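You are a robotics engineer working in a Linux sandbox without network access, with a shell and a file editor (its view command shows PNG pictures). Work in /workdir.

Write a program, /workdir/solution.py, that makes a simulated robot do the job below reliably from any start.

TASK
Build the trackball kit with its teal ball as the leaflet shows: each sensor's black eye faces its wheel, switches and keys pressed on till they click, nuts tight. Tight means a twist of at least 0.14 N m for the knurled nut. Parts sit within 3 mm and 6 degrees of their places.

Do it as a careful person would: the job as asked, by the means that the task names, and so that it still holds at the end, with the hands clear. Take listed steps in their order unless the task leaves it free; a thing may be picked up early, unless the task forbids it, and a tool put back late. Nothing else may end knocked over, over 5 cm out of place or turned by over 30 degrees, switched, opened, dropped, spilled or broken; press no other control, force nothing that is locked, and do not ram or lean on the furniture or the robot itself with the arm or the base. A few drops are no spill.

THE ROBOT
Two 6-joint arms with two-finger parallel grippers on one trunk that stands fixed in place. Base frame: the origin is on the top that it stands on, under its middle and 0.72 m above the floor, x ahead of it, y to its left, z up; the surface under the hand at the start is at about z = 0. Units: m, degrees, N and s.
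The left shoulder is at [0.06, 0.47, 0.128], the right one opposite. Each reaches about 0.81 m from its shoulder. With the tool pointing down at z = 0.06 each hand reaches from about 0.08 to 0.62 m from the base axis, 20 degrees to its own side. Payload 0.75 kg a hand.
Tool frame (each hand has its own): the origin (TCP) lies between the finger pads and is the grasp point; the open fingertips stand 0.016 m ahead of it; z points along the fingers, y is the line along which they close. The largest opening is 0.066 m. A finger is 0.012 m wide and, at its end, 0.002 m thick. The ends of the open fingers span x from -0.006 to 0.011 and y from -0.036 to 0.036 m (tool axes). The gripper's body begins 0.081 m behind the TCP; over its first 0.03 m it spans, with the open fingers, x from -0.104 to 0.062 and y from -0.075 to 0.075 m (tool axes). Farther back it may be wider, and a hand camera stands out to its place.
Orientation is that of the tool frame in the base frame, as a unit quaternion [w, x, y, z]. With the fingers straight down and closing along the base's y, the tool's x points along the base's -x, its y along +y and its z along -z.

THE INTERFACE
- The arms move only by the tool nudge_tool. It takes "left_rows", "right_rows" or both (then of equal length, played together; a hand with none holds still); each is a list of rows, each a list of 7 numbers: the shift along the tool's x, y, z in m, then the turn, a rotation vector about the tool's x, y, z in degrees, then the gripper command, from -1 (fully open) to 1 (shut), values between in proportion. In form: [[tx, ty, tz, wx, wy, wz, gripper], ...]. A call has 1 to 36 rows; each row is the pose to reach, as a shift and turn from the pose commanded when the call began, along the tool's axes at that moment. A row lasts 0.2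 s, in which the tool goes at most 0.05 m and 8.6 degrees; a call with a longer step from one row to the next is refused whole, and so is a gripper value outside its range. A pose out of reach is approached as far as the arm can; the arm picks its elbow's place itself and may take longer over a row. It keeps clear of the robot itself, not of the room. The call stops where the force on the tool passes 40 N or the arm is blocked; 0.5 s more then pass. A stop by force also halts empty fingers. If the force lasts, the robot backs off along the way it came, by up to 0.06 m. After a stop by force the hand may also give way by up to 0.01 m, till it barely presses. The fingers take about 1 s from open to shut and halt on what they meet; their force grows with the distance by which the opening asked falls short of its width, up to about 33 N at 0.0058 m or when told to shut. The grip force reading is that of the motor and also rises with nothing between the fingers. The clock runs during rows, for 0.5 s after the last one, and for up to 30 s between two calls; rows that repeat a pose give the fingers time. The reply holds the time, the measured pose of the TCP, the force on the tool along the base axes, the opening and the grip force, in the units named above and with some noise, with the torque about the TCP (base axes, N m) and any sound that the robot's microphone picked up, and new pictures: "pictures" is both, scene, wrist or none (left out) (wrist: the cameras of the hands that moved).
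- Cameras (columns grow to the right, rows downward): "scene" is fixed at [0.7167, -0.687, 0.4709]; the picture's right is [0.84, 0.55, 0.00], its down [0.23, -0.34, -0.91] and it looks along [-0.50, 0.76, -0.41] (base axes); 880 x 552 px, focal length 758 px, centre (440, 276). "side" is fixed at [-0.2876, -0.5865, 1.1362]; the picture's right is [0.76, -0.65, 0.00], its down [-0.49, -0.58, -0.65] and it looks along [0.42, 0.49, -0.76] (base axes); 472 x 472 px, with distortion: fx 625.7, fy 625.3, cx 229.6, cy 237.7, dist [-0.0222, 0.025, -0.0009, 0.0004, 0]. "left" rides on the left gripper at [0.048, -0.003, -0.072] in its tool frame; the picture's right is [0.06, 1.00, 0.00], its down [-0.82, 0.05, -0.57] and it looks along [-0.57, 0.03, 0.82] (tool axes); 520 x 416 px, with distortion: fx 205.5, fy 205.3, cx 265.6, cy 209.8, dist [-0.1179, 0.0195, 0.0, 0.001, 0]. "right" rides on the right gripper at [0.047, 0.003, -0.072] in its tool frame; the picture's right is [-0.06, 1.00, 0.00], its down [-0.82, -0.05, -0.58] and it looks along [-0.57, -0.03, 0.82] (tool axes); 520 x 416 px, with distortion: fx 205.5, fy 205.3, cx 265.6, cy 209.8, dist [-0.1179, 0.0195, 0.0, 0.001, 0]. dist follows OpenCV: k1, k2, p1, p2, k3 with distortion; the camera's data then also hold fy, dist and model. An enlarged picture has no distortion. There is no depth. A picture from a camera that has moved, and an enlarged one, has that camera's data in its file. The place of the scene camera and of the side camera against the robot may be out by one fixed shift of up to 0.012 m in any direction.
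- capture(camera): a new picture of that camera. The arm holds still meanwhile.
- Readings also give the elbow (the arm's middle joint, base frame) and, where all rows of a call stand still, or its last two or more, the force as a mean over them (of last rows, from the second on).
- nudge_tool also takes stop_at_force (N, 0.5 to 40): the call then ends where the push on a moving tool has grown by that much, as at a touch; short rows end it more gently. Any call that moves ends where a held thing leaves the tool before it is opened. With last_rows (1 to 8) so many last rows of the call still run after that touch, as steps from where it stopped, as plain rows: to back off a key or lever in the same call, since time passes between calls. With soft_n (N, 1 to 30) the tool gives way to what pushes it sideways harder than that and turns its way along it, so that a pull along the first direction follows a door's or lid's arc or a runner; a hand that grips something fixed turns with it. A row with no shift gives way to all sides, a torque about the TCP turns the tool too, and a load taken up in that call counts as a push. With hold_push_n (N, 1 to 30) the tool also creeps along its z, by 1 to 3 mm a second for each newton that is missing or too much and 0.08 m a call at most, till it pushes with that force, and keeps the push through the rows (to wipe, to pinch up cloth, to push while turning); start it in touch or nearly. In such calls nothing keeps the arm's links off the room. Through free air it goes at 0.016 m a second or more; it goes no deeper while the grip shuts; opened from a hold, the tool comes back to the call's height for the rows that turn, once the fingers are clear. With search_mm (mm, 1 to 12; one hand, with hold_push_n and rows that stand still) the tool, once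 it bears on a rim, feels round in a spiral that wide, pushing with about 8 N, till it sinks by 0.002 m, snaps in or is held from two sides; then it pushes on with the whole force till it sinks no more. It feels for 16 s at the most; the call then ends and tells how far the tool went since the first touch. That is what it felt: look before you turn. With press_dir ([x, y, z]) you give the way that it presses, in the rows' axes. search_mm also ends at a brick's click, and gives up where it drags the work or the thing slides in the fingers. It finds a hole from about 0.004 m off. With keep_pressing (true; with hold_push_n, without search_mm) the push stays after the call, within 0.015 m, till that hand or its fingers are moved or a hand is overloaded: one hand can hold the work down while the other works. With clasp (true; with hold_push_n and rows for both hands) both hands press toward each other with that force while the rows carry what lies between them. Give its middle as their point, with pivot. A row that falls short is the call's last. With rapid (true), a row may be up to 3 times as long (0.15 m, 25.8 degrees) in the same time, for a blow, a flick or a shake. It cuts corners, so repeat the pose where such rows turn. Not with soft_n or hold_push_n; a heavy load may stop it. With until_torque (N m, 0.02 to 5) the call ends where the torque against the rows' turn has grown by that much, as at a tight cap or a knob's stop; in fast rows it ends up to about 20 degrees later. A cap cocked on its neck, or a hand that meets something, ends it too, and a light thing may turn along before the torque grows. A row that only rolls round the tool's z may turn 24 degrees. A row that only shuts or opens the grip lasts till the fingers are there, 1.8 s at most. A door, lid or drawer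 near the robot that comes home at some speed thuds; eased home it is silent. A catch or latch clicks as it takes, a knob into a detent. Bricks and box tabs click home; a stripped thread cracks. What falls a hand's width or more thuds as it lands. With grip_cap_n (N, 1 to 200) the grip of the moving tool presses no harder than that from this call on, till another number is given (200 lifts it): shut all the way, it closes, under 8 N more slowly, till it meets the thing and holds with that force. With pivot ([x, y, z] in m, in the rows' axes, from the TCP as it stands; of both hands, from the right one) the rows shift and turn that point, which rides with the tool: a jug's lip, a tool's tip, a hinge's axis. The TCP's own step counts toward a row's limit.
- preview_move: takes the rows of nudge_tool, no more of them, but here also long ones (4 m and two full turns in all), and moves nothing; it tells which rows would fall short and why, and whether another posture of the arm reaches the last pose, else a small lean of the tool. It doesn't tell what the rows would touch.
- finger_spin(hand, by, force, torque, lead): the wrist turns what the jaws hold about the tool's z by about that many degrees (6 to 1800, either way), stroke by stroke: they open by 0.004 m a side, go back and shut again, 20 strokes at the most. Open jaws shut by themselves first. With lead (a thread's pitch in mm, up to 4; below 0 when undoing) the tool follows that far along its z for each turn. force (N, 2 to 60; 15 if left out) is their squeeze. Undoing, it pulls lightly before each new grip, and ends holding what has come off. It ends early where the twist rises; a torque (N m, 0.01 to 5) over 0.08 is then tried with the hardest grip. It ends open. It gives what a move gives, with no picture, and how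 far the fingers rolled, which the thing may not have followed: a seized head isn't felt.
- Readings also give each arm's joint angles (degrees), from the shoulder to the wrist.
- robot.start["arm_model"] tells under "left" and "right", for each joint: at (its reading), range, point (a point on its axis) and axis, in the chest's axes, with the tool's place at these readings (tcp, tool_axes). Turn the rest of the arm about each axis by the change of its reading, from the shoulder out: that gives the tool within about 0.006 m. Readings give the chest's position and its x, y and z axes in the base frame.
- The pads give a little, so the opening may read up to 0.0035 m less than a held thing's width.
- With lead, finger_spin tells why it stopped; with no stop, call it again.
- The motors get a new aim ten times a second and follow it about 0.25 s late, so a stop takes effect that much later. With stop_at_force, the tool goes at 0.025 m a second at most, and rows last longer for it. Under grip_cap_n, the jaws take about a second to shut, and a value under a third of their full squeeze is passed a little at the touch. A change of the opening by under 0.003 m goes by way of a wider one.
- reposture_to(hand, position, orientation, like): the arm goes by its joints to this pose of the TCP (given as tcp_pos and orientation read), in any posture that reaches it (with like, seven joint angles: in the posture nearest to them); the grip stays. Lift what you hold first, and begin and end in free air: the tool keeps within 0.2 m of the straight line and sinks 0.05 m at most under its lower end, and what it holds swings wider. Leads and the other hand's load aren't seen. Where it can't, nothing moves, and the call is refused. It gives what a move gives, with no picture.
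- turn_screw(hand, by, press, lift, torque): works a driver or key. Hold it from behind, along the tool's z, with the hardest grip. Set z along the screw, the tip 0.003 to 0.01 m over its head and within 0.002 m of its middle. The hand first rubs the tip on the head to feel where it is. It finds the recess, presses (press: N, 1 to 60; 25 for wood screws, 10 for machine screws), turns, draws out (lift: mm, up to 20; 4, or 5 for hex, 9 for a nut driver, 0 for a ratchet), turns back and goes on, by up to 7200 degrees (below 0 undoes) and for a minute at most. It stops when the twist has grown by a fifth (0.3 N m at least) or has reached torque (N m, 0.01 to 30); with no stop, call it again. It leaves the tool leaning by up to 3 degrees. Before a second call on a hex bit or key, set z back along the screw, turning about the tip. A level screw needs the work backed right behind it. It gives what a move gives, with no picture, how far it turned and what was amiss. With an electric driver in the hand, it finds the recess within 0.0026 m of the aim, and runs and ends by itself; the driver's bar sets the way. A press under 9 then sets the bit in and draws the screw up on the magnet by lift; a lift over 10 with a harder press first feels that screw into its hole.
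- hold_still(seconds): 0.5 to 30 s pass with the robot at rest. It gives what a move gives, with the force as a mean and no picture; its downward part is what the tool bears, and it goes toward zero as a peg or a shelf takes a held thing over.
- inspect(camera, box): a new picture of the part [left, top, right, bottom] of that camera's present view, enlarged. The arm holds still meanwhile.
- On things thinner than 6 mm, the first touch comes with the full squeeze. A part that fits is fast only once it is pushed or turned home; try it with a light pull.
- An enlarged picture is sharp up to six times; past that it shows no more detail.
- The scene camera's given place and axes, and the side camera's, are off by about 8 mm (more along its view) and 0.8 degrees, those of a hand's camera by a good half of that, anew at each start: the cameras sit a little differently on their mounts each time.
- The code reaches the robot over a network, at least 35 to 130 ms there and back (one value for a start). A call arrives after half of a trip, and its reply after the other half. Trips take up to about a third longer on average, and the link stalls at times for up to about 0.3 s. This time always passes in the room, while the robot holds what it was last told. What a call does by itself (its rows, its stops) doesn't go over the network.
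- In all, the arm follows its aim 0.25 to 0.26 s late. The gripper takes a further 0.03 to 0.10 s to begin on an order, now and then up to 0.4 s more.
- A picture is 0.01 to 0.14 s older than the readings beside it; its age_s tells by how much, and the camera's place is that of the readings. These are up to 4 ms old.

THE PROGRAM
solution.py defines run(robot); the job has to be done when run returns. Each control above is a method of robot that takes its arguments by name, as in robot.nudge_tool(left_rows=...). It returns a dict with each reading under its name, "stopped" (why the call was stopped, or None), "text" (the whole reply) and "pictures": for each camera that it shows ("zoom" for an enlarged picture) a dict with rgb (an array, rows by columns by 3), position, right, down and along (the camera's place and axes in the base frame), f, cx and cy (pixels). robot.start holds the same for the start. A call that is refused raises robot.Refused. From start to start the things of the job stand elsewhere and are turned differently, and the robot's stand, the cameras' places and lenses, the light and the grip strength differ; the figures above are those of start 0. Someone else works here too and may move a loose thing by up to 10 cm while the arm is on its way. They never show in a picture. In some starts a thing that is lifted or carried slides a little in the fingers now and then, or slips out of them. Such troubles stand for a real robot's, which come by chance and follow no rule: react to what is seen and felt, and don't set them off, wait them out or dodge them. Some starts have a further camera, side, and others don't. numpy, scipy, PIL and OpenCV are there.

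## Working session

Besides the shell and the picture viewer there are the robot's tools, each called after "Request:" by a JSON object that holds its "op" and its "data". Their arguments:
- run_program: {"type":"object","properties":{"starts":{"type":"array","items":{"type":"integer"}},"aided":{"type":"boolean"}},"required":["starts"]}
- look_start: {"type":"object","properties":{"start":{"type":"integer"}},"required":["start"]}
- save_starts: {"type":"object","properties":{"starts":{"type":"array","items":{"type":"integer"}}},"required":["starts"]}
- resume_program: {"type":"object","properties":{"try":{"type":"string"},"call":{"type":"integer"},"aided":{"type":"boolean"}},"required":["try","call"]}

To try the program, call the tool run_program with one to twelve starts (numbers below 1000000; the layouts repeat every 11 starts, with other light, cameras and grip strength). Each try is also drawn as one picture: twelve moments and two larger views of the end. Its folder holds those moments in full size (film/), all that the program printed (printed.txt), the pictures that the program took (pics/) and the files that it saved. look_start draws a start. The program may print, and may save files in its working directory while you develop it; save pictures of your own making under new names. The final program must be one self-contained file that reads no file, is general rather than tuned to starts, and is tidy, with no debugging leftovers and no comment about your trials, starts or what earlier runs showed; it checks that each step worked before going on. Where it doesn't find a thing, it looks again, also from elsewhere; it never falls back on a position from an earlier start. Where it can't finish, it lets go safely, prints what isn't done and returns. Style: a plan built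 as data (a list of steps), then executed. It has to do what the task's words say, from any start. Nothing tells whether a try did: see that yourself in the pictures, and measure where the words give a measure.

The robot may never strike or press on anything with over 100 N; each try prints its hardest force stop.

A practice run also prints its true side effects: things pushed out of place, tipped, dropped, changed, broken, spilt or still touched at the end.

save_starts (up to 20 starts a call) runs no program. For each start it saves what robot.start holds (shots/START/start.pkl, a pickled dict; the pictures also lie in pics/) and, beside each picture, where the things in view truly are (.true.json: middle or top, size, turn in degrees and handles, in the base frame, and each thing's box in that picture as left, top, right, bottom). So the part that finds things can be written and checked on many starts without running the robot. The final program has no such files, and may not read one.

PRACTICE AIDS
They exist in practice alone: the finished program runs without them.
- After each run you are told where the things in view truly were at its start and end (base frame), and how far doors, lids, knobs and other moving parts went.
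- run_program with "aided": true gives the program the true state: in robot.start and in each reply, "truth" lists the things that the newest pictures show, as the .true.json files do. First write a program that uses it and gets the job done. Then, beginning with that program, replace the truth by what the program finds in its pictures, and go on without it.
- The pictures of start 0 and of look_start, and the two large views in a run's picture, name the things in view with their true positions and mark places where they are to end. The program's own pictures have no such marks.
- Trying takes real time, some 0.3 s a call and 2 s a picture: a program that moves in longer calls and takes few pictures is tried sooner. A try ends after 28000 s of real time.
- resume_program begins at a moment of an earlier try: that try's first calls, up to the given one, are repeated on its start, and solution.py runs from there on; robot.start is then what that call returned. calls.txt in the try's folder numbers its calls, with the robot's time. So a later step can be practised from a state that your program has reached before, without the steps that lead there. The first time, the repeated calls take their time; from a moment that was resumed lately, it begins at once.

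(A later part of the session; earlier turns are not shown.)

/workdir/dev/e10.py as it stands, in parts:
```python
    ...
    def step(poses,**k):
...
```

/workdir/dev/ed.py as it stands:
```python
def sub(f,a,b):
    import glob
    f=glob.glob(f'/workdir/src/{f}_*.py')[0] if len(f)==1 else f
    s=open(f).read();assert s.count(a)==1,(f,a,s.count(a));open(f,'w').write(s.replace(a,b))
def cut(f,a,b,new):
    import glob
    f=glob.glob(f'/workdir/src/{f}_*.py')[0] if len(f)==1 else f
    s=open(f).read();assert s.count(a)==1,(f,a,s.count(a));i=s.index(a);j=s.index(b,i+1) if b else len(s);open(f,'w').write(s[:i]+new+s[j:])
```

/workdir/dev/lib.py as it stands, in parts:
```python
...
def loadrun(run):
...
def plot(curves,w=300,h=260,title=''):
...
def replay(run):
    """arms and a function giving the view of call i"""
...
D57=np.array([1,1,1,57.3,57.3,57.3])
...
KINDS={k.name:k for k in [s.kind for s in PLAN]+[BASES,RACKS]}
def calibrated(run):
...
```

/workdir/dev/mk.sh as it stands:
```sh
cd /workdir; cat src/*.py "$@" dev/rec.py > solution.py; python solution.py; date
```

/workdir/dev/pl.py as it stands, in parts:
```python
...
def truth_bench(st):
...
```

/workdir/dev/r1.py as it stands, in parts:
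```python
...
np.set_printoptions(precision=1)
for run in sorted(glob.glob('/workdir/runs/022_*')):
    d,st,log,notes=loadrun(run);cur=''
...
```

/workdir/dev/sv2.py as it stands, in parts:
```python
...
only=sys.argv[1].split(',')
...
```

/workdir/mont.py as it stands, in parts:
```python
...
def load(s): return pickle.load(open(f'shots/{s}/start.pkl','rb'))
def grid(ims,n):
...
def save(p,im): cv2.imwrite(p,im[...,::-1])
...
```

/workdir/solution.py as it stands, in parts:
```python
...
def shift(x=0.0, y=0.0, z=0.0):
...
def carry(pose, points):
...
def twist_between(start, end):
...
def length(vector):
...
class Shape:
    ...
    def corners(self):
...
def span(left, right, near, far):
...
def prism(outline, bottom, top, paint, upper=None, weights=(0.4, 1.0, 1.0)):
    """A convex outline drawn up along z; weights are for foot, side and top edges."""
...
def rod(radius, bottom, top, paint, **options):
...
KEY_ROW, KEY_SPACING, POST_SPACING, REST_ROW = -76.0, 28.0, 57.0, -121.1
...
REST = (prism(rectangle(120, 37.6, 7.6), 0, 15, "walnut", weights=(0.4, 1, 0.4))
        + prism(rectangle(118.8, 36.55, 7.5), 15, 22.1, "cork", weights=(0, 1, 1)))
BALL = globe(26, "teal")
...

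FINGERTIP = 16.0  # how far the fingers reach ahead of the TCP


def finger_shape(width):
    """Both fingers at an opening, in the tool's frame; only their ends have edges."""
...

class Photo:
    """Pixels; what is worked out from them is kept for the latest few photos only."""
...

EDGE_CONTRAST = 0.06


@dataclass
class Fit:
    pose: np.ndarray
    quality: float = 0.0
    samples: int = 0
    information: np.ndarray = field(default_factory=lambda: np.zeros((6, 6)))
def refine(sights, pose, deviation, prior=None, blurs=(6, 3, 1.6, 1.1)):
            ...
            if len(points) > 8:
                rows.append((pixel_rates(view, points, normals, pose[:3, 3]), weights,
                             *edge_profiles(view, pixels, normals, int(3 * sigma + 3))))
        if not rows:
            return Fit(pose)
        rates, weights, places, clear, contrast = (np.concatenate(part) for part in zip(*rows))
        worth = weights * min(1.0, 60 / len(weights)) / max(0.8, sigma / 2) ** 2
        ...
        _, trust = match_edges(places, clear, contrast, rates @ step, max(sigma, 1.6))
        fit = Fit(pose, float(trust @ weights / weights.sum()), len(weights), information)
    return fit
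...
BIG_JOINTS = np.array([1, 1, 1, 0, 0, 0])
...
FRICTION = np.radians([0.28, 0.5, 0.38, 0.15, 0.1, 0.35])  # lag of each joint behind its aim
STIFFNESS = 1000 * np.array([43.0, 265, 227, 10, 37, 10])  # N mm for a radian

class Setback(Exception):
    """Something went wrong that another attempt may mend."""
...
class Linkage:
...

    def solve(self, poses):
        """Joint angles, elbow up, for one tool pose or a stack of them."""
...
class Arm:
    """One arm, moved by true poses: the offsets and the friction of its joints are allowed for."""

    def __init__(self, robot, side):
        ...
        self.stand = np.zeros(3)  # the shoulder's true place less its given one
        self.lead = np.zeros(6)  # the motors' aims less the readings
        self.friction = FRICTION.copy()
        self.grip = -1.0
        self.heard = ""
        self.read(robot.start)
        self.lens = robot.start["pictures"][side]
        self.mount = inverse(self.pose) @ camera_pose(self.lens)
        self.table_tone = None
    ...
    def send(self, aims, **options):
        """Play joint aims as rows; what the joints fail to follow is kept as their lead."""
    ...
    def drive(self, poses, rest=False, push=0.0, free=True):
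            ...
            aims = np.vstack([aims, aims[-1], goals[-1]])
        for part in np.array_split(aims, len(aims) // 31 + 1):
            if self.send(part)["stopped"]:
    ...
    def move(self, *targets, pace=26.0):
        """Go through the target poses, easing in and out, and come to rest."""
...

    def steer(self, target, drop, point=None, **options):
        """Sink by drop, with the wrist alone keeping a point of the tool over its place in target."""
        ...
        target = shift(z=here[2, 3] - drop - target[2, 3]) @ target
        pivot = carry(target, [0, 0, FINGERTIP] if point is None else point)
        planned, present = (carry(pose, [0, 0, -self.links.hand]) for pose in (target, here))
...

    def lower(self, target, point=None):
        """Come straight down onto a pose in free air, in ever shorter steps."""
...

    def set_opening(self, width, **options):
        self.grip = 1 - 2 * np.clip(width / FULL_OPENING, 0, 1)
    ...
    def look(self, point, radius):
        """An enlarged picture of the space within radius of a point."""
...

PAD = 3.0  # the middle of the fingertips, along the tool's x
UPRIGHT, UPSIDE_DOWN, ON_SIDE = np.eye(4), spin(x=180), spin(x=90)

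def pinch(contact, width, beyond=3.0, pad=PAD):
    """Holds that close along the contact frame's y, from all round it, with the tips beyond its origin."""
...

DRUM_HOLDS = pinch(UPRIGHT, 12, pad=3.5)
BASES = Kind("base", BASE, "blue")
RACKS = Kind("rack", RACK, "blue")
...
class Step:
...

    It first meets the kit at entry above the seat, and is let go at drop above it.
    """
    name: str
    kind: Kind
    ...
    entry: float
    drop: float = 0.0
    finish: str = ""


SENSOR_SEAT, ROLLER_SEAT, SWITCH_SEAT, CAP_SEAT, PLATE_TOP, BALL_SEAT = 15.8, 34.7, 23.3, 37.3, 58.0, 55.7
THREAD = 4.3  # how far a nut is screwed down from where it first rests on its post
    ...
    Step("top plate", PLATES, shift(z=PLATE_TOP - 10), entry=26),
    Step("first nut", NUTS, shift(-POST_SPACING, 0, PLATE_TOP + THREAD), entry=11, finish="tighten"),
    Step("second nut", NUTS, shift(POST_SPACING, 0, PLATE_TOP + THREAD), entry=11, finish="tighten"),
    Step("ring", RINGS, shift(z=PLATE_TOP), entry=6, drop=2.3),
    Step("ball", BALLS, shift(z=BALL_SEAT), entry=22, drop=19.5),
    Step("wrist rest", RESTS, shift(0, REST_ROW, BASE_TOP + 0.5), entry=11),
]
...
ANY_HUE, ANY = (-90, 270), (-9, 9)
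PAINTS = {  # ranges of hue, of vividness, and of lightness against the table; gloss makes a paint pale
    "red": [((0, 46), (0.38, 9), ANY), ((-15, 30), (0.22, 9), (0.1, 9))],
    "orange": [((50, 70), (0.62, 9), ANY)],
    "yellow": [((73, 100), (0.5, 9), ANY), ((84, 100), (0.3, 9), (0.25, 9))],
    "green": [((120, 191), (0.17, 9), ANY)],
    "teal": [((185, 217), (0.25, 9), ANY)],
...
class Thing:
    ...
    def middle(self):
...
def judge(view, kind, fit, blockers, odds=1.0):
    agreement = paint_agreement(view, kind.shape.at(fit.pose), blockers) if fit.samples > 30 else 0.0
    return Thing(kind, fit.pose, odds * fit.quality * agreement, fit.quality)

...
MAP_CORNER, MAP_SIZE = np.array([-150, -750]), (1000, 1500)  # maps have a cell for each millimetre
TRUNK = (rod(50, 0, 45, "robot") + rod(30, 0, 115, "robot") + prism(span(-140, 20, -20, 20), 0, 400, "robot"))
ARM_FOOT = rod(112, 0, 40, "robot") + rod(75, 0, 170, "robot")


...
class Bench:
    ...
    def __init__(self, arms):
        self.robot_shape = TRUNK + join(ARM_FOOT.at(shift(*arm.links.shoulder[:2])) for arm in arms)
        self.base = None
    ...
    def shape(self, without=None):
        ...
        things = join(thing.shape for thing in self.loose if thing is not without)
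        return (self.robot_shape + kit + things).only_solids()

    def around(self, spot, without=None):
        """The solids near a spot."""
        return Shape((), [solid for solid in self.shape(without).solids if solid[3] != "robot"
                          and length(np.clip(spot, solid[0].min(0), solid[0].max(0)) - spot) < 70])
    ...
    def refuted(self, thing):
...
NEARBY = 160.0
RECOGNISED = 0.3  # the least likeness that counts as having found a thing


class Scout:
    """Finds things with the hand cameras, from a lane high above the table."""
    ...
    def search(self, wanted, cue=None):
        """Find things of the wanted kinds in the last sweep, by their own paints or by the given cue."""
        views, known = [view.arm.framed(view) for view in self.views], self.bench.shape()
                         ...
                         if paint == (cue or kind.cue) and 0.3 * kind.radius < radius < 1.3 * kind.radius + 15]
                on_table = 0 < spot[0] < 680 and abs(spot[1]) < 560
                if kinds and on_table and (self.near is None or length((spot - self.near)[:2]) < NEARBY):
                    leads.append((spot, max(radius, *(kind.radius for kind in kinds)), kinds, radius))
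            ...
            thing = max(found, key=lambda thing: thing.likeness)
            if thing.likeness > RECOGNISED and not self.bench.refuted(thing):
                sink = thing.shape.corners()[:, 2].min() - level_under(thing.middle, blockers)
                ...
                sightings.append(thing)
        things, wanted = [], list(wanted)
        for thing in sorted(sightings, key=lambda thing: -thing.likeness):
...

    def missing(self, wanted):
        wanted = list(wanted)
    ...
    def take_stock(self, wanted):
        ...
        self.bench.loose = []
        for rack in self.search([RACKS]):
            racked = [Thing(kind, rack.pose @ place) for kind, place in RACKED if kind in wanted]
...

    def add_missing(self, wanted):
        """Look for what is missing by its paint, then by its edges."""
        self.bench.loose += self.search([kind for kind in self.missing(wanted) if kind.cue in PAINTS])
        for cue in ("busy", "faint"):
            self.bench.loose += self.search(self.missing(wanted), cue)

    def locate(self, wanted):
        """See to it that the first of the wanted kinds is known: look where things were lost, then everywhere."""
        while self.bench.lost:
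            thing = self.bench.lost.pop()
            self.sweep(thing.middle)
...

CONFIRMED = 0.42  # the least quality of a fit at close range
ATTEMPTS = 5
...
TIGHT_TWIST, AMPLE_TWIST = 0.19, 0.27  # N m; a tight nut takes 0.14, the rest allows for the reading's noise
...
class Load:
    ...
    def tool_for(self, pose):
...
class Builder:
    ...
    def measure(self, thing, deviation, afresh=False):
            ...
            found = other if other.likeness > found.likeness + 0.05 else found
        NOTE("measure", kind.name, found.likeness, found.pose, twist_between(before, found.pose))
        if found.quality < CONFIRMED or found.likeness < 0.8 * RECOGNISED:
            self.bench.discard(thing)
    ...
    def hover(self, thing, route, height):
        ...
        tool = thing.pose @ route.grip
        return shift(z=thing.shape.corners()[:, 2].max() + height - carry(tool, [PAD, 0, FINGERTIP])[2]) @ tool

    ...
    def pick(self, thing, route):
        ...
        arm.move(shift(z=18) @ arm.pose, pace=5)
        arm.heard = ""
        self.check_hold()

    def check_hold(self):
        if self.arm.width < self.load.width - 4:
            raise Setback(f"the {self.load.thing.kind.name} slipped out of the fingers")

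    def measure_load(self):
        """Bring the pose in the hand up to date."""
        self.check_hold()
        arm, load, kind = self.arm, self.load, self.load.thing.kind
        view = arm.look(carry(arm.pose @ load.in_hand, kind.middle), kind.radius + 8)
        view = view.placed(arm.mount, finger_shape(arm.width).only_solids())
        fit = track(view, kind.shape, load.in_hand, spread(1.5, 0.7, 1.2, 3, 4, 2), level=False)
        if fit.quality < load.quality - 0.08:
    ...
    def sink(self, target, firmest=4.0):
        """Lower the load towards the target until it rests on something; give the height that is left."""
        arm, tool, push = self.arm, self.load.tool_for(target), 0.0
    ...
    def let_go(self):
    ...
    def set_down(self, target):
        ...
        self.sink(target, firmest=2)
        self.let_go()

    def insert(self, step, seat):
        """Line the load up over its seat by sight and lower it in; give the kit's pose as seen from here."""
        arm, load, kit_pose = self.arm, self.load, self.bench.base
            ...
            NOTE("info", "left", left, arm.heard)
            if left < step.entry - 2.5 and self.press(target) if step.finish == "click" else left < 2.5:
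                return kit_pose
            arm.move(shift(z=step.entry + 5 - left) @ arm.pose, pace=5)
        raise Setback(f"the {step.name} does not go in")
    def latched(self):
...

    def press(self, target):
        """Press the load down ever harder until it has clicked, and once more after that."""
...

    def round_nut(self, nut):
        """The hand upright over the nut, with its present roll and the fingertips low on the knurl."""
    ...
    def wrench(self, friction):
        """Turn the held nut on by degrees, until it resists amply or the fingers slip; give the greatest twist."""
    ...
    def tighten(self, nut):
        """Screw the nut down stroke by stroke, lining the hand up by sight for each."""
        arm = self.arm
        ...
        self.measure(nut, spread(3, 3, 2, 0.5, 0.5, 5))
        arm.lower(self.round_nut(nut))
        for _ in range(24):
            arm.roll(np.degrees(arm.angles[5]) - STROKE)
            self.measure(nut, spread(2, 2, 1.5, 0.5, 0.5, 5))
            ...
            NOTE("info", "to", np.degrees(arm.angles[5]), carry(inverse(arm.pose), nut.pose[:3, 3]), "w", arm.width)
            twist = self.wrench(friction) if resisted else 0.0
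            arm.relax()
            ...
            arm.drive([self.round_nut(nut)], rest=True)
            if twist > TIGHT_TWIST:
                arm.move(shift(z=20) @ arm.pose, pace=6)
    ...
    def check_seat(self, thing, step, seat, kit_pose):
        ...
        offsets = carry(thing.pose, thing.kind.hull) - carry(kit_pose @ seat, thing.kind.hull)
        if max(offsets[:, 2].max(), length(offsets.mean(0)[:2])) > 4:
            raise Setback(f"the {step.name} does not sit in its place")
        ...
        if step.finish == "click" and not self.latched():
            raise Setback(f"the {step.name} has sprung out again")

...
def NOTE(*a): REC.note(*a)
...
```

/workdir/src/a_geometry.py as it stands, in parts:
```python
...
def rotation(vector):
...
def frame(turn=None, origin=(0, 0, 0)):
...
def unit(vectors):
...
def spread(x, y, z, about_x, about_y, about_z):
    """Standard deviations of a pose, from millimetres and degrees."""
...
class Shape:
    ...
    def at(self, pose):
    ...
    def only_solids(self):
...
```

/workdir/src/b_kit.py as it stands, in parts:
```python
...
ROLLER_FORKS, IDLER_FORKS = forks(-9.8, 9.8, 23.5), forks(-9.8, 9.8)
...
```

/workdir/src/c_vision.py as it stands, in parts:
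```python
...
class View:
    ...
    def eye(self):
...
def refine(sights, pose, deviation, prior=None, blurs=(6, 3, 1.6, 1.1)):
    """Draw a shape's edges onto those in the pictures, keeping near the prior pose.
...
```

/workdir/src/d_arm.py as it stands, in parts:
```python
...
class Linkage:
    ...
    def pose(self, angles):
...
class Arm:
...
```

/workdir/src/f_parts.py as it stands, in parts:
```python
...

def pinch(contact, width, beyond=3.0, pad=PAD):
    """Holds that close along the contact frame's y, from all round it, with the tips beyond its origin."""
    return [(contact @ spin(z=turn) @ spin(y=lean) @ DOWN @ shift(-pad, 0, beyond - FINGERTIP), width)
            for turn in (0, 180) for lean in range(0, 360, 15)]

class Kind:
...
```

```bash
cd /workdir/dev && cat > g2.py <<'E'
from lib import *
ims=[]
for run,side in (('022_start229','left'),('022_start226','left'),('022_start225','right')):
    A,view,st,log,notes=replay(run);a=A[side];C=a.links.pose(a.angles);R=[];stops=[]
    for i,(nm,kw,r) in enumerate(log):
        if side+'_rows' in kw:
            row=np.array(kw[side+'_rows'][-1]);C=C@frame(rotation(np.radians(row[3:6])),row[:3]*1e3);a.read(r)
            if r['stopped']: C=a.links.pose(a.angles);stops.append((i,r['stopped'][:150]))
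            R.append([i,*np.degrees(a.links.solve(C)-a.angles),*np.degrees(a.angles)])
    R=np.array(R);print(run,stops[:2],[s[0] for s in stops])
    ims+=[plot([(R[:,0],np.clip(R[:,1+j],-4,4)),(R[:,0],0*R[:,0])],w=400,h=200,title=f'{run[-3:]} j{j}') for j in (0,2,3,4)]
save('v/a.png',grid(ims,4))
E
python3 g2.py
```

```text
022_start229 [(800, 'stopped in row 12 (left hand): the torque grew by the amount asked; the commanded pose is now the measured one'), (843, 'stopped in row 3 (left hand): the torque grew by the amount asked; the commanded pose is now the measured one')] [800, 843, 1007]
022_start226 [(829, 'stopped in row 12 (left hand): the torque grew by the amount asked; the commanded pose is now the measured one'), (995, 'stopped in row 15 (left hand): the torque grew by the amount asked; the commanded pose is now the measured one')] [829, 995]
022_start225 [(979, 'stopped in row 11 (right hand): the torque grew by the amount asked; the commanded pose is now the measured one')] [979]
```

View /workdir/dev/v/a.png

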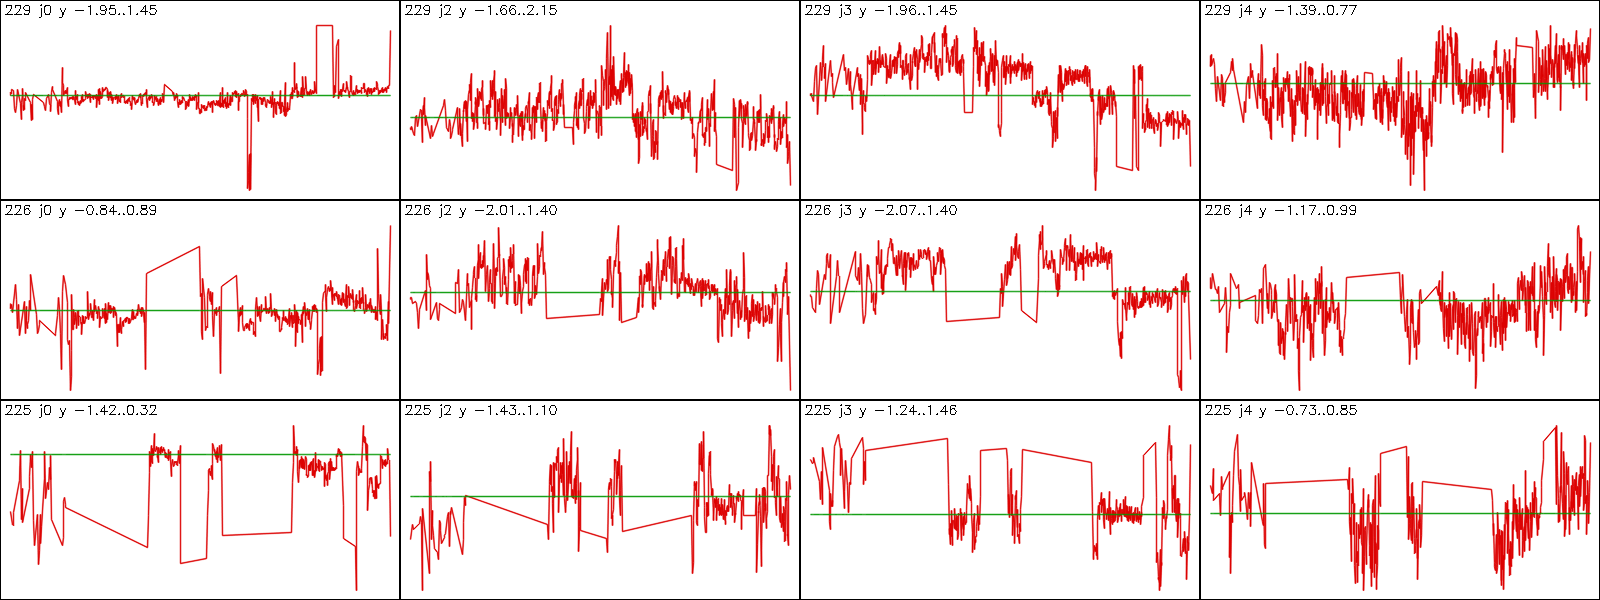

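```bash
cd /workdir/dev && cat > g3.py <<'E'
from lib import *
out=[]
for run in sorted(glob.glob('/workdir/runs/022_*')):
  for side in ('left','right'):
    A,view,st,log,notes=replay(run);a=A[side];C=a.links.pose(a.angles);C0=C;q0=a.angles;X=[];Y=[];prev=a.angles
    for i,(nm,kw,r) in enumerate(log):
        if side+'_rows' in kw:
            rows=kw[side+'_rows'];row=np.array(rows[-1]);C=C@frame(rotation(np.radians(row[3:6])),row[:3]*1e3);a.read(r)
            if r['stopped']: break
            q=a.angles;moved=q-prev;prev=q
            if row[6]>.99 or (len(rows)==1 and not np.abs(row[:6]).max()): continue
            J=a.links.rates(q);P=a.links.pose(q);Ji=np.linalg.inv(J)
            Ef=np.array([Ji@np.r_[e[:3]+np.cross(e[3:],P[:3,3]-C0[:3,3]),e[3:]] for e in np.eye(6)/D57]).T*57.3
            up=np.array([0,0,1.]);g=[J[2]/100,np.cross(P[:3,0],up)@J[3:],np.cross(P[:3,2],up)@J[3:]]
            s=np.clip(moved/np.radians(.07),-1,1)*(len(rows)==1)
            X.append(np.hstack([np.diag(g[1]),np.diag(g[0]),np.diag(s),Ef]));Y.append(np.degrees(a.links.solve(C)-q))
    X=np.vstack(X);Y=np.concatenate(Y);w=np.ones(len(Y))
    for _ in range(6):
        c=np.linalg.solve(X.T*w@X+np.diag(np.r_[np.full(18,.05),np.full(6,.001)]),X.T*w@Y);e=Y-X@c;w=1/(1+(e/.25)**2)
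    print(run[-3:],side[0],'x',c[:6],'m',c[7:12],'fr',c[12:18],'E',c[18:].round(1),'res',np.median(abs(e.reshape(-1,6)),0));out.append(c)
print(np.median(out,0).reshape(-1,6))
E
python3 g3.py | cut -c1-230
```

```text
220 l x [-0.   -0.04 -0.02 -0.05  0.01 -0.51] m [ 0.28  0.16 -0.31 -0.07 -0.  ] fr [-0.09  0.56  0.38  0.07  0.12  0.07] E [ 0.6 -0.3 -4.9  0.6  0.8 -0.1] res [0.07 0.16 0.12 0.1  0.1  0.18]
220 r x [-0.    0.11  0.02 -0.02 -0.02 -0.62] m [ 0.22  0.17 -0.37 -0.14 -0.  ] fr [-0.06  0.47  0.31  0.06  0.04  0.06] E [ -0.2   0.4 -10.5  -1.3   0.6   0.1] res [0.07 0.22 0.18 0.09 0.14 0.18]
221 l x [-0.   -0.13  0.09  0.04 -0.08  0.44] m [0.2  0.15 0.27 0.11 0.  ] fr [-0.06  0.47  0.2   0.11 -0.    0.17] E [-0.6  0.3 -6.8  0.5  1.1 -0. ] res [0.08 0.16 0.18 0.12 0.15 0.15]
221 r x [-0.   -0.03 -0.04 -0.02  0.01  0.38] m [ 0.18  0.2  -0.15  0.3   0.  ] fr [-0.06  0.43  0.27  0.12 -0.04  0.07] E [ -0.3   0.7 -11.2  -1.4   0.6  -0. ] res [0.1  0.15 0.15 0.11 0.13 0.17]
222 l x [ 0.    0.28  0.42  0.   -0.43 -0.91] m [ 0.14  0.16  0.23  1.41 -0.  ] fr [-0.03  0.55  0.39  0.07  0.53 -0.04] E [-0.2  0.5 -1.   0.9  0.6 -0.3] res [0.13 0.28 0.38 0.09 0.38 0.27]
222 r x [ 0.    0.1   0.02 -0.04 -0.03  0.44] m [ 0.13  0.17 -0.24  0.17 -0.  ] fr [0. 0. 0. 0. 0. 0.] E [-0.3  0.2 -8.3 -1.   0.7  0. ] res [0.11 0.19 0.2  0.1  0.11 0.19]
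223 l x [-0.    0.02  0.03  0.02 -0.02  0.53] m [0.23 0.21 0.16 0.14 0.  ] fr [-0.08  0.59  0.36  0.04  0.01  0.11] E [-0.3 -0.4 -7.3  0.9  0.8  0.1] res [0.05 0.15 0.16 0.09 0.17 0.16]
223 r x [ 0.   -0.    0.05 -0.04 -0.08 -0.07] m [ 0.24  0.2   0.47 -0.09  0.  ] fr [-0.05  0.62  0.26  0.07 -0.    0.18] E [ 0.1 -0.4 -8.2 -1.   0.9 -0.1] res [0.1  0.18 0.19 0.11 0.13 0.17]
224 l x [-0.   -0.08  0.08  0.   -0.1  -0.47] m [ 0.22  0.18 -0.02  0.29 -0.  ] fr [-0.05  0.49  0.27  0.07 -0.03  0.17] E [ 0.8 -0.5 -5.2  0.5  0.7 -0.1] res [0.08 0.21 0.17 0.09 0.14 0.15]
224 r x [-0.    0.19 -0.08  0.08 -0.06  0.03] m [0.18 0.15 0.43 0.14 0.  ] fr [-0.05  0.31  0.34  0.1  -0.02  0.27] E [  0.6   1.  -12.   -1.4   0.6   0.1] res [0.13 0.16 0.17 0.11 0.13 0.14]
225 l x [ 0.    0.03  0.03 -0.04 -0.05  0.08] m [0.23 0.16 0.18 0.34 0.  ] fr [-0.06  0.46  0.24  0.08  0.01  0.13] E [-0.3 -0.3 -7.8  0.4  1.2  0. ] res [0.09 0.19 0.17 0.1  0.16 0.2 ]
225 r x [-0.   -0.01  0.09 -0.09 -0.09  0.19] m [ 0.23  0.18  0.01 -0.43 -0.  ] fr [-0.08  0.63  0.36  0.03  0.13 -0.02] E [ -0.2   1.  -10.8  -1.1   0.7   0. ] res [0.07 0.15 0.15 0.08 0.16 0.21]
226 l x [ 0.   -0.    0.03  0.02  0.    1.1 ] m [0.23 0.16 0.15 0.19 0.  ] fr [-0.08  0.5   0.3   0.01  0.04  0.09] E [ 0.9 -0.1 -5.8  0.5  1.  -0. ] res [0.05 0.17 0.15 0.11 0.15 0.17]
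226 r x [ 0.   -0.08 -0.05 -0.05 -0.02 -0.34] m [0.21 0.17 0.37 0.29 0.  ] fr [-0.07  0.6   0.26  0.09  0.01  0.13] E [-0.2  0.6 -5.6  0.   1.2  0. ] res [0.1  0.13 0.18 0.12 0.14 0.16]
227 l x [-0.    0.11  0.1   0.02 -0.09  0.29] m [0.22 0.22 0.03 0.   0.  ] fr [-0.07  0.45  0.33  0.04  0.01  0.13] E [-0.5  0.9 -7.2  0.7  0.9 -0.2] res [0.06 0.14 0.17 0.09 0.13 0.15]
227 r x [ 0.    0.02 -0.02 -0.01 -0.06 -0.44] m [ 0.21  0.19 -0.19 -0.    0.  ] fr [-0.07  0.52  0.44  0.06  0.    0.08] E [  0.6   0.2 -11.   -1.4   0.7  -0.1] res [0.09 0.15 0.15 0.1  0.14 0.19]
228 l x [-0.   -0.04 -0.04  0.01  0.02 -0.2 ] m [ 0.19  0.2   0.33 -0.33  0.  ] fr [-0.05  0.55  0.34  0.05 -0.02  0.06] E [-0.2 -0.3 -8.5  0.9  0.9 -0.1] res [0.13 0.19 0.23 0.12 0.16 0.17]
228 r x [ 0.    0.01  0.15 -0.   -0.06 -0.72] m [0.21 0.17 0.1  0.07 0.  ] fr [-0.07  0.42  0.25  0.1  -0.06  0.19] E [ 0.7  0.6 -9.1 -1.1  0.8  0. ] res [0.09 0.24 0.22 0.1  0.14 0.19]
229 l x [-0.    0.03 -0.02 -0.   -0.01  0.53] m [ 0.26  0.18  0.1   0.24 -0.  ] fr [-0.09  0.58  0.3   0.04  0.02  0.1 ] E [ 0.4  0.2 -5.8  0.4  1.   0. ] res [0.07 0.18 0.16 0.1  0.13 0.17]
229 r x [ 0.    0.14 -0.03  0.08 -0.06 -0.08] m [ 0.16  0.17  0.03 -0.07  0.  ] fr [-0.08  0.22  0.48 -0.06  0.06  0.04] E [-0.8 -0.3 -5.4 -0.1  0.9  0.1] res [0.11 0.11 0.15 0.12 0.13 0.2 ]
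230 l x [ 0.   -0.03  0.06 -0.01 -0.1  -0.01] m [ 0.24  0.17  0.39 -0.08 -0.  ] fr [-0.07  0.62  0.29 -0.   -0.03  0.22] E [ 0.1  0.1 -9.7  1.1  0.8 -0.1] res [0.08 0.17 0.15 0.11 0.13 0.19]
230 r x [ 0.   -0.01  0.2   0.05 -0.03  0.45] m [ 0.16  0.18  0.05 -0.13 -0.  ] fr [-0.08  0.14  0.28  0.07 -0.    0.14] E [-0.7 -0.4 -8.8 -1.   0.9  0.1] res [0.1  0.14 0.17 0.12 0.11 0.15]
[[-0.    0.    0.03 -0.   -0.06  0.01]
 [-0.    0.21  0.17  0.1   0.09  0.  ]
 [-0.07  0.5   0.3   0.06  0.    0.11]
 [-0.19  0.2  -7.99  0.21  0.81  0.  ]]
```

```bash
cd /workdir/dev && cat > fk.py <<'E'
from lib import *
FK=Kind('forks',IDLER_FORKS,'blue');R={'in':[],'over':[],'high':[]}
for run in sorted(glob.glob('/workdir/runs/022_*')):
    A,view,st,log,notes,base=calibrated(run)
    for n in notes:
        if n[1]=='load' and n[2] in('idler','slotted roller'):
            v=view(n[0]-1);P=n[4];x=P[:3,0];y=unit(np.cross([0,0,1],x));F=frame(np.c_[x,y,np.cross(x,y)],P[:3,3]);b=KINDS[n[2]].shape.at(P).only_solids()
            t=judge(v,FK,refine([(v,IDLER_FORKS,b)],F,spread(1,.5,1,6,3,2)),b);z=P[2,3]
            R['in' if z<37 else 'over' if 46<z<56 else 'high'].append((round(t.likeness,2),round(t.quality,2),f'{run[-3:]}:{n[0]}',round(z)))
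print(sorted(R['in'])[:5]);print(sorted(R['over'])[-5:]);print(sorted(R['high'])[-9:])
E
python3 fk.py
```

```text
[(0.0, 0.1, '228:662', 20), (0.22, 0.73, '226:287', 35), (0.27, 0.71, '220:376', 35), (0.43, 0.71, '227:386', 35), (0.62, 0.71, '228:722', 34)]
[(0.14, 0.32, '224:353', 52), (0.15, 0.27, '222:256', 51), (0.15, 0.29, '229:335', 52), (0.15, 0.3, '220:288', 53), (0.16, 0.32, '224:396', 51)]
[(0.09, 0.2, '222:253', 62), (0.14, 0.24, '221:448', 43), (0.16, 0.28, '225:305', 43), (0.37, 0.45, '225:394', 43), (0.38, 0.45, '228:582', 43), (0.39, 0.58, '222:286', 72), (0.41, 0.63, '222:457', 57), (0.49, 0.51, '228:324', 44), (0.66, 0.72, '228:622', 66)]
```

```bash
cd /workdir/dev && cp -r ../src ../old/src_022 && cat > p23.py <<'E'
from ed import *
# sag
sub('d','STIFFNESS = 1000','SAG = np.radians([0, 0.21, 0.17, 0.1, 0.1, 0]) / 100  # under the arm\'s weight, for a millimetre of lever\nSTIFFNESS = 1000')
sub('d','''    def solve(self, poses):''','''    def sag(self, angles):
        return SAG * self.rates(angles)[2]

    def solve(self, poses):''')
sub('d','''        self.lead = np.zeros(6)  # the motors' aims less the readings
''','')
sub('d','''        self.read(robot.start)
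''','''        self.read(robot.start)
        self.lead = self.links.sag(self.angles)  # the motors' aims less the readings
''')
sub('d','the offsets and the friction of its joints','the offsets, sag and friction of its joints')
sub('d','''        for part in np.array_split(aims''','''        aims += [self.links.sag(aim) for aim in aims]
        for part in np.array_split(aims''')
sub('d','def steer(self, target, drop, point=None, **options):','def steer(self, target, drop, point, **options):')
sub('d','carry(target, [0, 0, FINGERTIP] if point is None else point)','carry(target, point)')
cut('d','    def lower(self','    def set_opening','''    def lower(self, target, point=TIPS):
        """Come straight down onto a pose in free air, in ever shorter steps."""
        for count in range(16):
            *aside, height = carry(self.pose, point) - carry(target, point)
            if height < 0.7 and length(aside) < 0.6 + 0.1 * count:
                break
            self.steer(target, min(height, max(2.5, 0.45 * height), 10) * (height >= 0.7), point)

    def relax(self, keep=-0.3):
        """Take the strain off the motors, but for a share of the joints' friction."""
        sag = self.links.sag(self.angles)
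        self.send([self.angles + sag + keep * np.clip(self.lead - sag, -self.friction, self.friction) * BIG_JOINTS])

''')
sub('b','''FINGERTIP = 16.0  # how far the fingers reach ahead of the TCP
''','''FINGERTIP = 16.0  # how far the fingers reach ahead of the TCP
PAD = 3.0  # the middle of their tips, along the tool's x
TIPS = np.array([PAD, 0, FINGERTIP])
''')
sub('f','''PAD = 3.0  # the middle of the fingertips, along the tool's x
''','')
sub('f','pinch(UPRIGHT, 12, pad=3.5)','pinch(UPRIGHT, 12, 2.6)')
sub('j','carry(tool, [PAD, 0, FINGERTIP])','carry(tool, TIPS)')
# plan tolerances
sub('f','''and is let go at drop above it.
''','''and is let go at drop above it.
    Seated, it may look higher than it is by up to slack.
''')
sub('f','''    drop: float = 0.0
''','''    drop: float = 0.0
    slack: float = 5.0
''')
sub('f','shift(-POST_SPACING, 0, PLATE_TOP + THREAD), entry=11,','shift(-POST_SPACING, 0, PLATE_TOP + THREAD), entry=11, slack=6.5,')
sub('f','shift(POST_SPACING, 0, PLATE_TOP + THREAD), entry=11,','shift(POST_SPACING, 0, PLATE_TOP + THREAD), entry=11, slack=6.5,')
sub('f','drop=2.3)','drop=2.3, slack=3)');sub('f','drop=19.5)','drop=19.5, slack=9)');sub('f','BASE_TOP + 0.5), entry=11)','BASE_TOP + 0.5), entry=11, slack=10)')
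# all-round quality
sub('c','''EDGE_CONTRAST = 0.06


@dataclass''','''def weaker_half(pixels, weights, trust):
    """The mean trust over the worse half of the directions round the middle of the samples."""
    offsets = pixels - (pixels.min(0) + pixels.max(0)) / 2
    across, down = np.linalg.solve(np.linalg.cholesky(np.cov(offsets.T) + np.eye(2)), offsets.T)
    sector = np.int32(np.floor(np.arctan2(down, across) * 4 / np.pi)) % 8
    means = (np.bincount(sector, weights * trust, 8) + 0.3) / (np.bincount(sector, weights, 8) + 1)
    return float(np.sort(means)[:4].mean())


@dataclass''')
sub('c','class Photo:','EDGE_CONTRAST = 0.06  # the step in tone at which an edge counts as half clear\n\n\nclass Photo:')
sub('c','''    quality: float = 0.0
    samples''','''    quality: float = 0.0  # the share of the edges that the pictures bear out
    all_round: float = 0.0  # the same for the shape's worse sides
    samples''')
sub('c','pose[:3, 3]), weights,\n','pose[:3, 3]), pixels, weights,\n')
sub('c','rates, weights, places','rates, pixels, weights, places')
sub('c','Fit(pose, float(trust @ weights / weights.sum()), len(weights), information)','Fit(pose, trust @ weights / weights.sum(), weaker_half(pixels, weights, trust), len(weights), information)')
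sub('g','odds * fit.quality * agreement','odds * fit.all_round * agreement')
sub('g','"orange": [((50, 70), (0.62, 9), ANY)],','"orange": [((50, 70), (0.62, 9), ANY), ((70, 84), (0.5, 9), (0, 9))],')
sub('g','''    "wood":''','''    "tan": [((52, 88), (0.18, 0.7), ANY)],
    "wood":''')
sub('b','22.1, "cork"','22.1, "tan"')
# the sill
sub('g','''TRUNK = (rod(50, 0, 45, "robot") + rod(30, 0, 115, "robot") + prism(span(-140, 20, -20, 20), 0, 400, "robot"))
ARM_FOOT = rod(112, 0, 40, "robot") + rod(75, 0, 170, "robot")
''','''TRUNK = rod(50, 0, 45, "fixed") + rod(30, 0, 115, "fixed") + prism(span(-140, 20, -20, 20), 0, 400, "fixed")
ARM_FOOT = rod(112, 0, 40, "fixed") + rod(75, 0, 170, "fixed")
WINDOWSILL = prism(span(682, 840, -740, 740), 170, 205, "fixed")
''')
sub('g','self.robot_shape = TRUNK +','self.fixtures = TRUNK + WINDOWSILL +');sub('g','(self.robot_shape + kit','(self.fixtures + kit');sub('g','solid[3] != "robot"','solid[3] != "fixed"')
# sure and doubtful finds
sub('h','RECOGNISED = 0.3  # the least likeness that counts as having found a thing','RECOGNISED, SURE = 0.25, 0.36  # the least likeness of a find, and of one that ends the search')
sub('h','''"""Find things of the wanted kinds in the last sweep, by their own paints or by the given cue."""''','''"""Sightings of the wanted kinds, the best first, from leads in the last sweep by their paints or the cue."""''')
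sub('h','''                on_table = 0 < spot[0] < 680 and abs(spot[1]) < 560
                if kinds and on_table and''','''                if kinds and on_table(spot) and''')
sub('h','> RECOGNISED and not self.bench.refuted(thing)','> RECOGNISED and on_table(thing.middle) and not self.bench.refuted(thing)')
sub('h','''class Scout:''','''def on_table(spot):
    return 0 < spot[0] < 680 and abs(spot[1]) < 570


class Scout:''')
cut('h','        things, wanted = [], list(wanted)','    def missing','''        return sorted(sightings, key=lambda thing: -thing.likeness)

    def accept(self, sightings, wanted, least):
        for thing in sorted(sightings, key=lambda thing: -thing.likeness):
            twin = any(other.kind is thing.kind and length(other.middle - thing.middle) < thing.kind.radius
                       for other in self.bench.loose)
            if thing.likeness > least and thing.kind in self.missing(wanted) and not twin:
                self.bench.loose.append(thing)

''')
sub('h','for rack in self.search([RACKS]):','for rack in self.search([RACKS])[:1]:')
cut('h','    def add_missing','    def locate','''    def add_missing(self, wanted):
        """Look for what is missing by its paint, then by its edges; a doubtful find will do for the first kind only."""
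        sightings = self.search([kind for kind in self.missing(wanted) if kind.cue in PAINTS])
        self.accept(sightings, wanted, SURE)
        for cue in ("busy", "faint"):
            sightings += self.search(self.missing(wanted), cue)
            self.accept(sightings, wanted, SURE)
        self.accept(sightings, wanted[:1], RECOGNISED)

''')
# builder
sub('j','CONFIRMED = 0.42  # the least quality of a fit at close range','CONFIRMED, PLAIN = 0.42, 0.6  # the least quality of a fit at close range, and of one that needs no paint')
sub('j','twist_between(before, found.pose))','twist_between(before, found.pose), found.quality)')
sub('j','if found.quality < CONFIRMED or found.likeness < 0.8 * RECOGNISED:','if found.quality < (CONFIRMED if found.likeness > 0.7 * RECOGNISED else PLAIN):')
sub('j','''        arm.heard = ""
        self.check_hold()
''','''        arm.heard = ""
        self.check_hold()
        if thing.kind.axle and self.drags_forks():
            self.sink(thing.pose, firmest=2)
            self.let_go()
            raise Setback(f"the fingers caught a fork beside the {thing.kind.name}")

    def drags_forks(self):
        self.measure_load()
        pose = self.arm.pose @ self.load.in_hand
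        sight = self.arm.look(pose[:3, 3], 30), IDLER_FORKS, self.load.thing.kind.shape.at(pose).only_solids()
        NOTE("info", "forks", 100 * refine([sight], pose, spread(1, 1, 1, 5, 5, 2)).quality)
        return refine([sight], pose, spread(1, 1, 1, 5, 5, 2)).quality > CONFIRMED + 0.05
''')
cut('j','''            if left < step.entry - 2.5 and self.press''','''            arm.move(shift(z=step.entry + 5''','''            if step.finish == "click" and left < step.entry - 2.5:
                self.press(load.tool_for(target), load.in_hand[:3, 3])
                left = arm.pose[2, 3] - load.tool_for(target)[2, 3]
            if left < 2.5 or self.latched():
                return kit_pose
''')
cut('j','    def press(self','    def round_nut','''    def press(self, tool, point):
        """Press down with a point of the tool, ever harder until a click is heard, and once more after that."""
        for force in (7, 10, 14):
            home = self.latched()
            self.arm.steer(tool, 2.0, point, push=force, free=False)
            NOTE("press", force, shift(*(self.arm.pose - tool)[:3, 3]), self.arm.reply["text"])
            if home:
                break

    def press_on_top(self, thing):
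        """Press a thing that is no longer held with the tips of the shut fingers."""
        arm, opening = self.arm, self.arm.width
        top = np.r_[thing.middle[:2], thing.shape.corners()[:, 2].max()]
        tool = shift(*(top - carry(arm.pose, TIPS))) @ arm.pose
        arm.set_opening(0)
        arm.lower(shift(z=1.5) @ tool)
        self.press(tool, TIPS)
        arm.move(shift(z=8) @ tool, pace=5)
        arm.set_opening(opening)

''')
sub('j','''                self.let_go()
                self.check_seat''','''                self.let_go()
                if step.finish == "click" and not self.latched():
                    self.press_on_top(thing)
                self.check_seat''')
sub('j','has sprung out again','has not clicked home')
sub('j','if max(offsets[:, 2].max(), length(offsets.mean(0)[:2])) > 4:','if offsets[:, 2].max() > step.slack or length(offsets.mean(0)[:2]) > 4:')
sub('j','''        arm.lower(self.round_nut(nut))
''','''        arm.lower(self.round_nut(nut))
        twists = [0.0]
''')
sub('j','twist = self.wrench(friction) if resisted else 0.0','twists.append(self.wrench(friction) if resisted else 0.0)')
sub('j','if twist > TIGHT_TWIST:','if twists[-1] > AMPLE_TWIST or sorted(twists)[-2] > TIGHT_TWIST:')
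sub('j','''"""Screw the nut down stroke by stroke, lining the hand up by sight for each."""''','''"""Screw the nut down in strokes, each lined up by sight, until it has resisted amply or twice enough."""''')
sub('j','''until it rests on something; give the height that is left."""''','''until it rests on something."""')
sub('j','''        return arm.pose[2, 3] - tool[2, 3]
''','')
E
python3 p23.py && cd .. && sh dev/mk.sh && python3 -m pyflakes solution.py 2>/dev/null | head; python3 -c "import solution" && cat dev/mk.sh dev/sv2.py | head -40
```

```text
  File "/workdir/dev/p23.py", line 184
    ''','')
    ^
SyntaxError: unterminated triple-quoted string literal (detected at line 184)
cat: dev/mk.sh: No such file or directory
cat: dev/sv2.py: No such file or directory
```

```bash
cd /workdir/dev && python3 - <<'E'
s=open('p23.py').read()
s=s.replace("""until it rests on something.\"\"\"')""","""until it rests on something.\"\"\"''')""")
open('p23.py','w').write(s)
E
python3 p23.py; cd /workdir && sh dev/mk.sh; python3 -c "import solution"; cat dev/mk.sh; head -30 dev/sv2.py; cd dev; time python3 pl.py 103 100 107 | cut -c1-900
```

```text
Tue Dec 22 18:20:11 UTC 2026
cd /workdir; cat src/*.py "$@" dev/rec.py > solution.py; python solution.py; date
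from lib import *
import time
ims=[]
only=sys.argv[1].split(',')
for run in sys.argv[2:]:
    A,view,st,log,notes,base=calibrated(run)
    for n in notes:
        if n[1]=='lead' and any(x[0] in only for x in n[4]) and max(x[1] for x in n[4])>.3:
            v=view(n[5]);t=max((recognise(v,KINDS[x[0]],n[2],10+abs(KINDS[x[0]].radius-n[3]),Shape()) for x in n[4]),key=lambda t:t.likeness)
            im=cv2.resize(draw(v,t.shape),(260,208),interpolation=cv2.INTER_AREA)
            cv2.putText(im,f'{t.kind.name} {t.likeness:.2f} r{n[3]:.0f} {t.pose[2,2]:.1f} z{t.pose[2,3]:.0f}',(2,14),0,.45,(255,255,255),1);ims.append(im)
save('v/a.png',grid(ims,6))
--- 103 | sensor l5 w18 | sensor l3 w18 | roller l3 | roller l3 | idler l3 | board l3 | switch l4 | switch r5 | key r12 t15/15 | plate l3 | nut l2 | nut l6 | ring l3 | ball l14 t15/15 | rest r11 t15/15 
--- 100 | sensor l47 t45/45 w18 >[ 200. -143.] 3.8s r24 t45/45 w18 >[ 200. -143.] 3.9s r3 w18 | sensor r4 w18 | roller l5 | roller l3 | idler l4 | board r3 | switch r3 | switch l3 | key l3 | plate l4 | nut l3 | nut l15 >[136.   0.] 1.3s r3 | ring l3 | ball r5 | rest r10 t15/15 
--- 107 | sensor l16 w18 >[130.  44.] 3.6s r4 w18 | sensor l3 w18 | roller l10 t0/15 | roller l4 | idler l6 | board r3 | switch r10 t15/15 | switch r2 | key r3 | plate l4 | nut l3 | nut l14 >[135.   0.] 1.3s r3 | ring l4 | ball r4 | rest r11 t15/15 
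real	0m19.788s
user	0m19.572s
sys	0m0.401s
```

```bash
cd /workdir/dev && python3 - <<'E'
from ed import *
sub('f','pad=PAD):','pad=PAD, leans=range(0, 360, 15)):')
sub('f','for lean in range(0, 360, 15)]','for lean in leans]')
sub('f','DRUM_HOLDS = pinch(UPRIGHT, 12, 2.6)','DRUM_HOLDS = pinch(shift(z=3.5), 12, 6.1, leans=range(-45, 46, 15))  # centred between the tops of the forks')
E
sh mk.sh; python3 - <<'E'
from pl import *
arms,b=truth_bench(loadrun('011_start103')[1])
for th in b.loose:
    if th.kind is NUTS and th.middle[0]>500:
      for dx in (0,10,10,10):
        th.pose=shift(dx)@th.pose;r=plan_route(arms,b,th,PLAN[12]);T=th.pose@r.grip;print(th.middle,r.cost,r.final,T[:3,0],T[:3,2],np.degrees(r.arm.angles_for(T)),carry(T,HAND_POINTS)[:,0].max())
E
python3 pl.py 107 | cut -c1-300
```

```text
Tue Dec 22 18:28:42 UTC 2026
[609. 363.   8.] 6.2583679389720475 True [ 1.    0.04 -0.  ] [-0. -0. -1.] [  11.03   48.85   52.37    0.     78.78 -166.47] 671.9006162601125
[619. 363.   8.] 17.977328994298617 False [ 0.71 -0.65  0.26] [ 0.19 -0.17 -0.97] [  7.67  40.71  69.08  10.02  58.2  140.78] 673.4377644025717
[629. 363.   8.] 18.137671859287778 False [0.88 0.41 0.26] [ 0.23  0.11 -0.97] [  14.09   43.33   64.21  -10.74   61.14 -136.65] 673.1047334095484
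[639. 363.   8.] 20.92353906610078 False [0.78 0.37 0.5 ] [ 0.45  0.21 -0.87] [  17.48   39.09   76.49  -28.5    45.04 -120.6 ] 664.5492494047235
--- 107 | sensor l16 w18 >[130.  44.] 4.5s r4 w18 | sensor l3 w18 | roller l10 t0/15 | roller l4 | idler l6 | board r3 | switch r10 t15/15 | switch r2 | key r3 | plate l4 | nut l3 | nut l14 >[135.   0.] 1.5s r3 | ring l4 | ball r4 | rest r11 t15/15 
```

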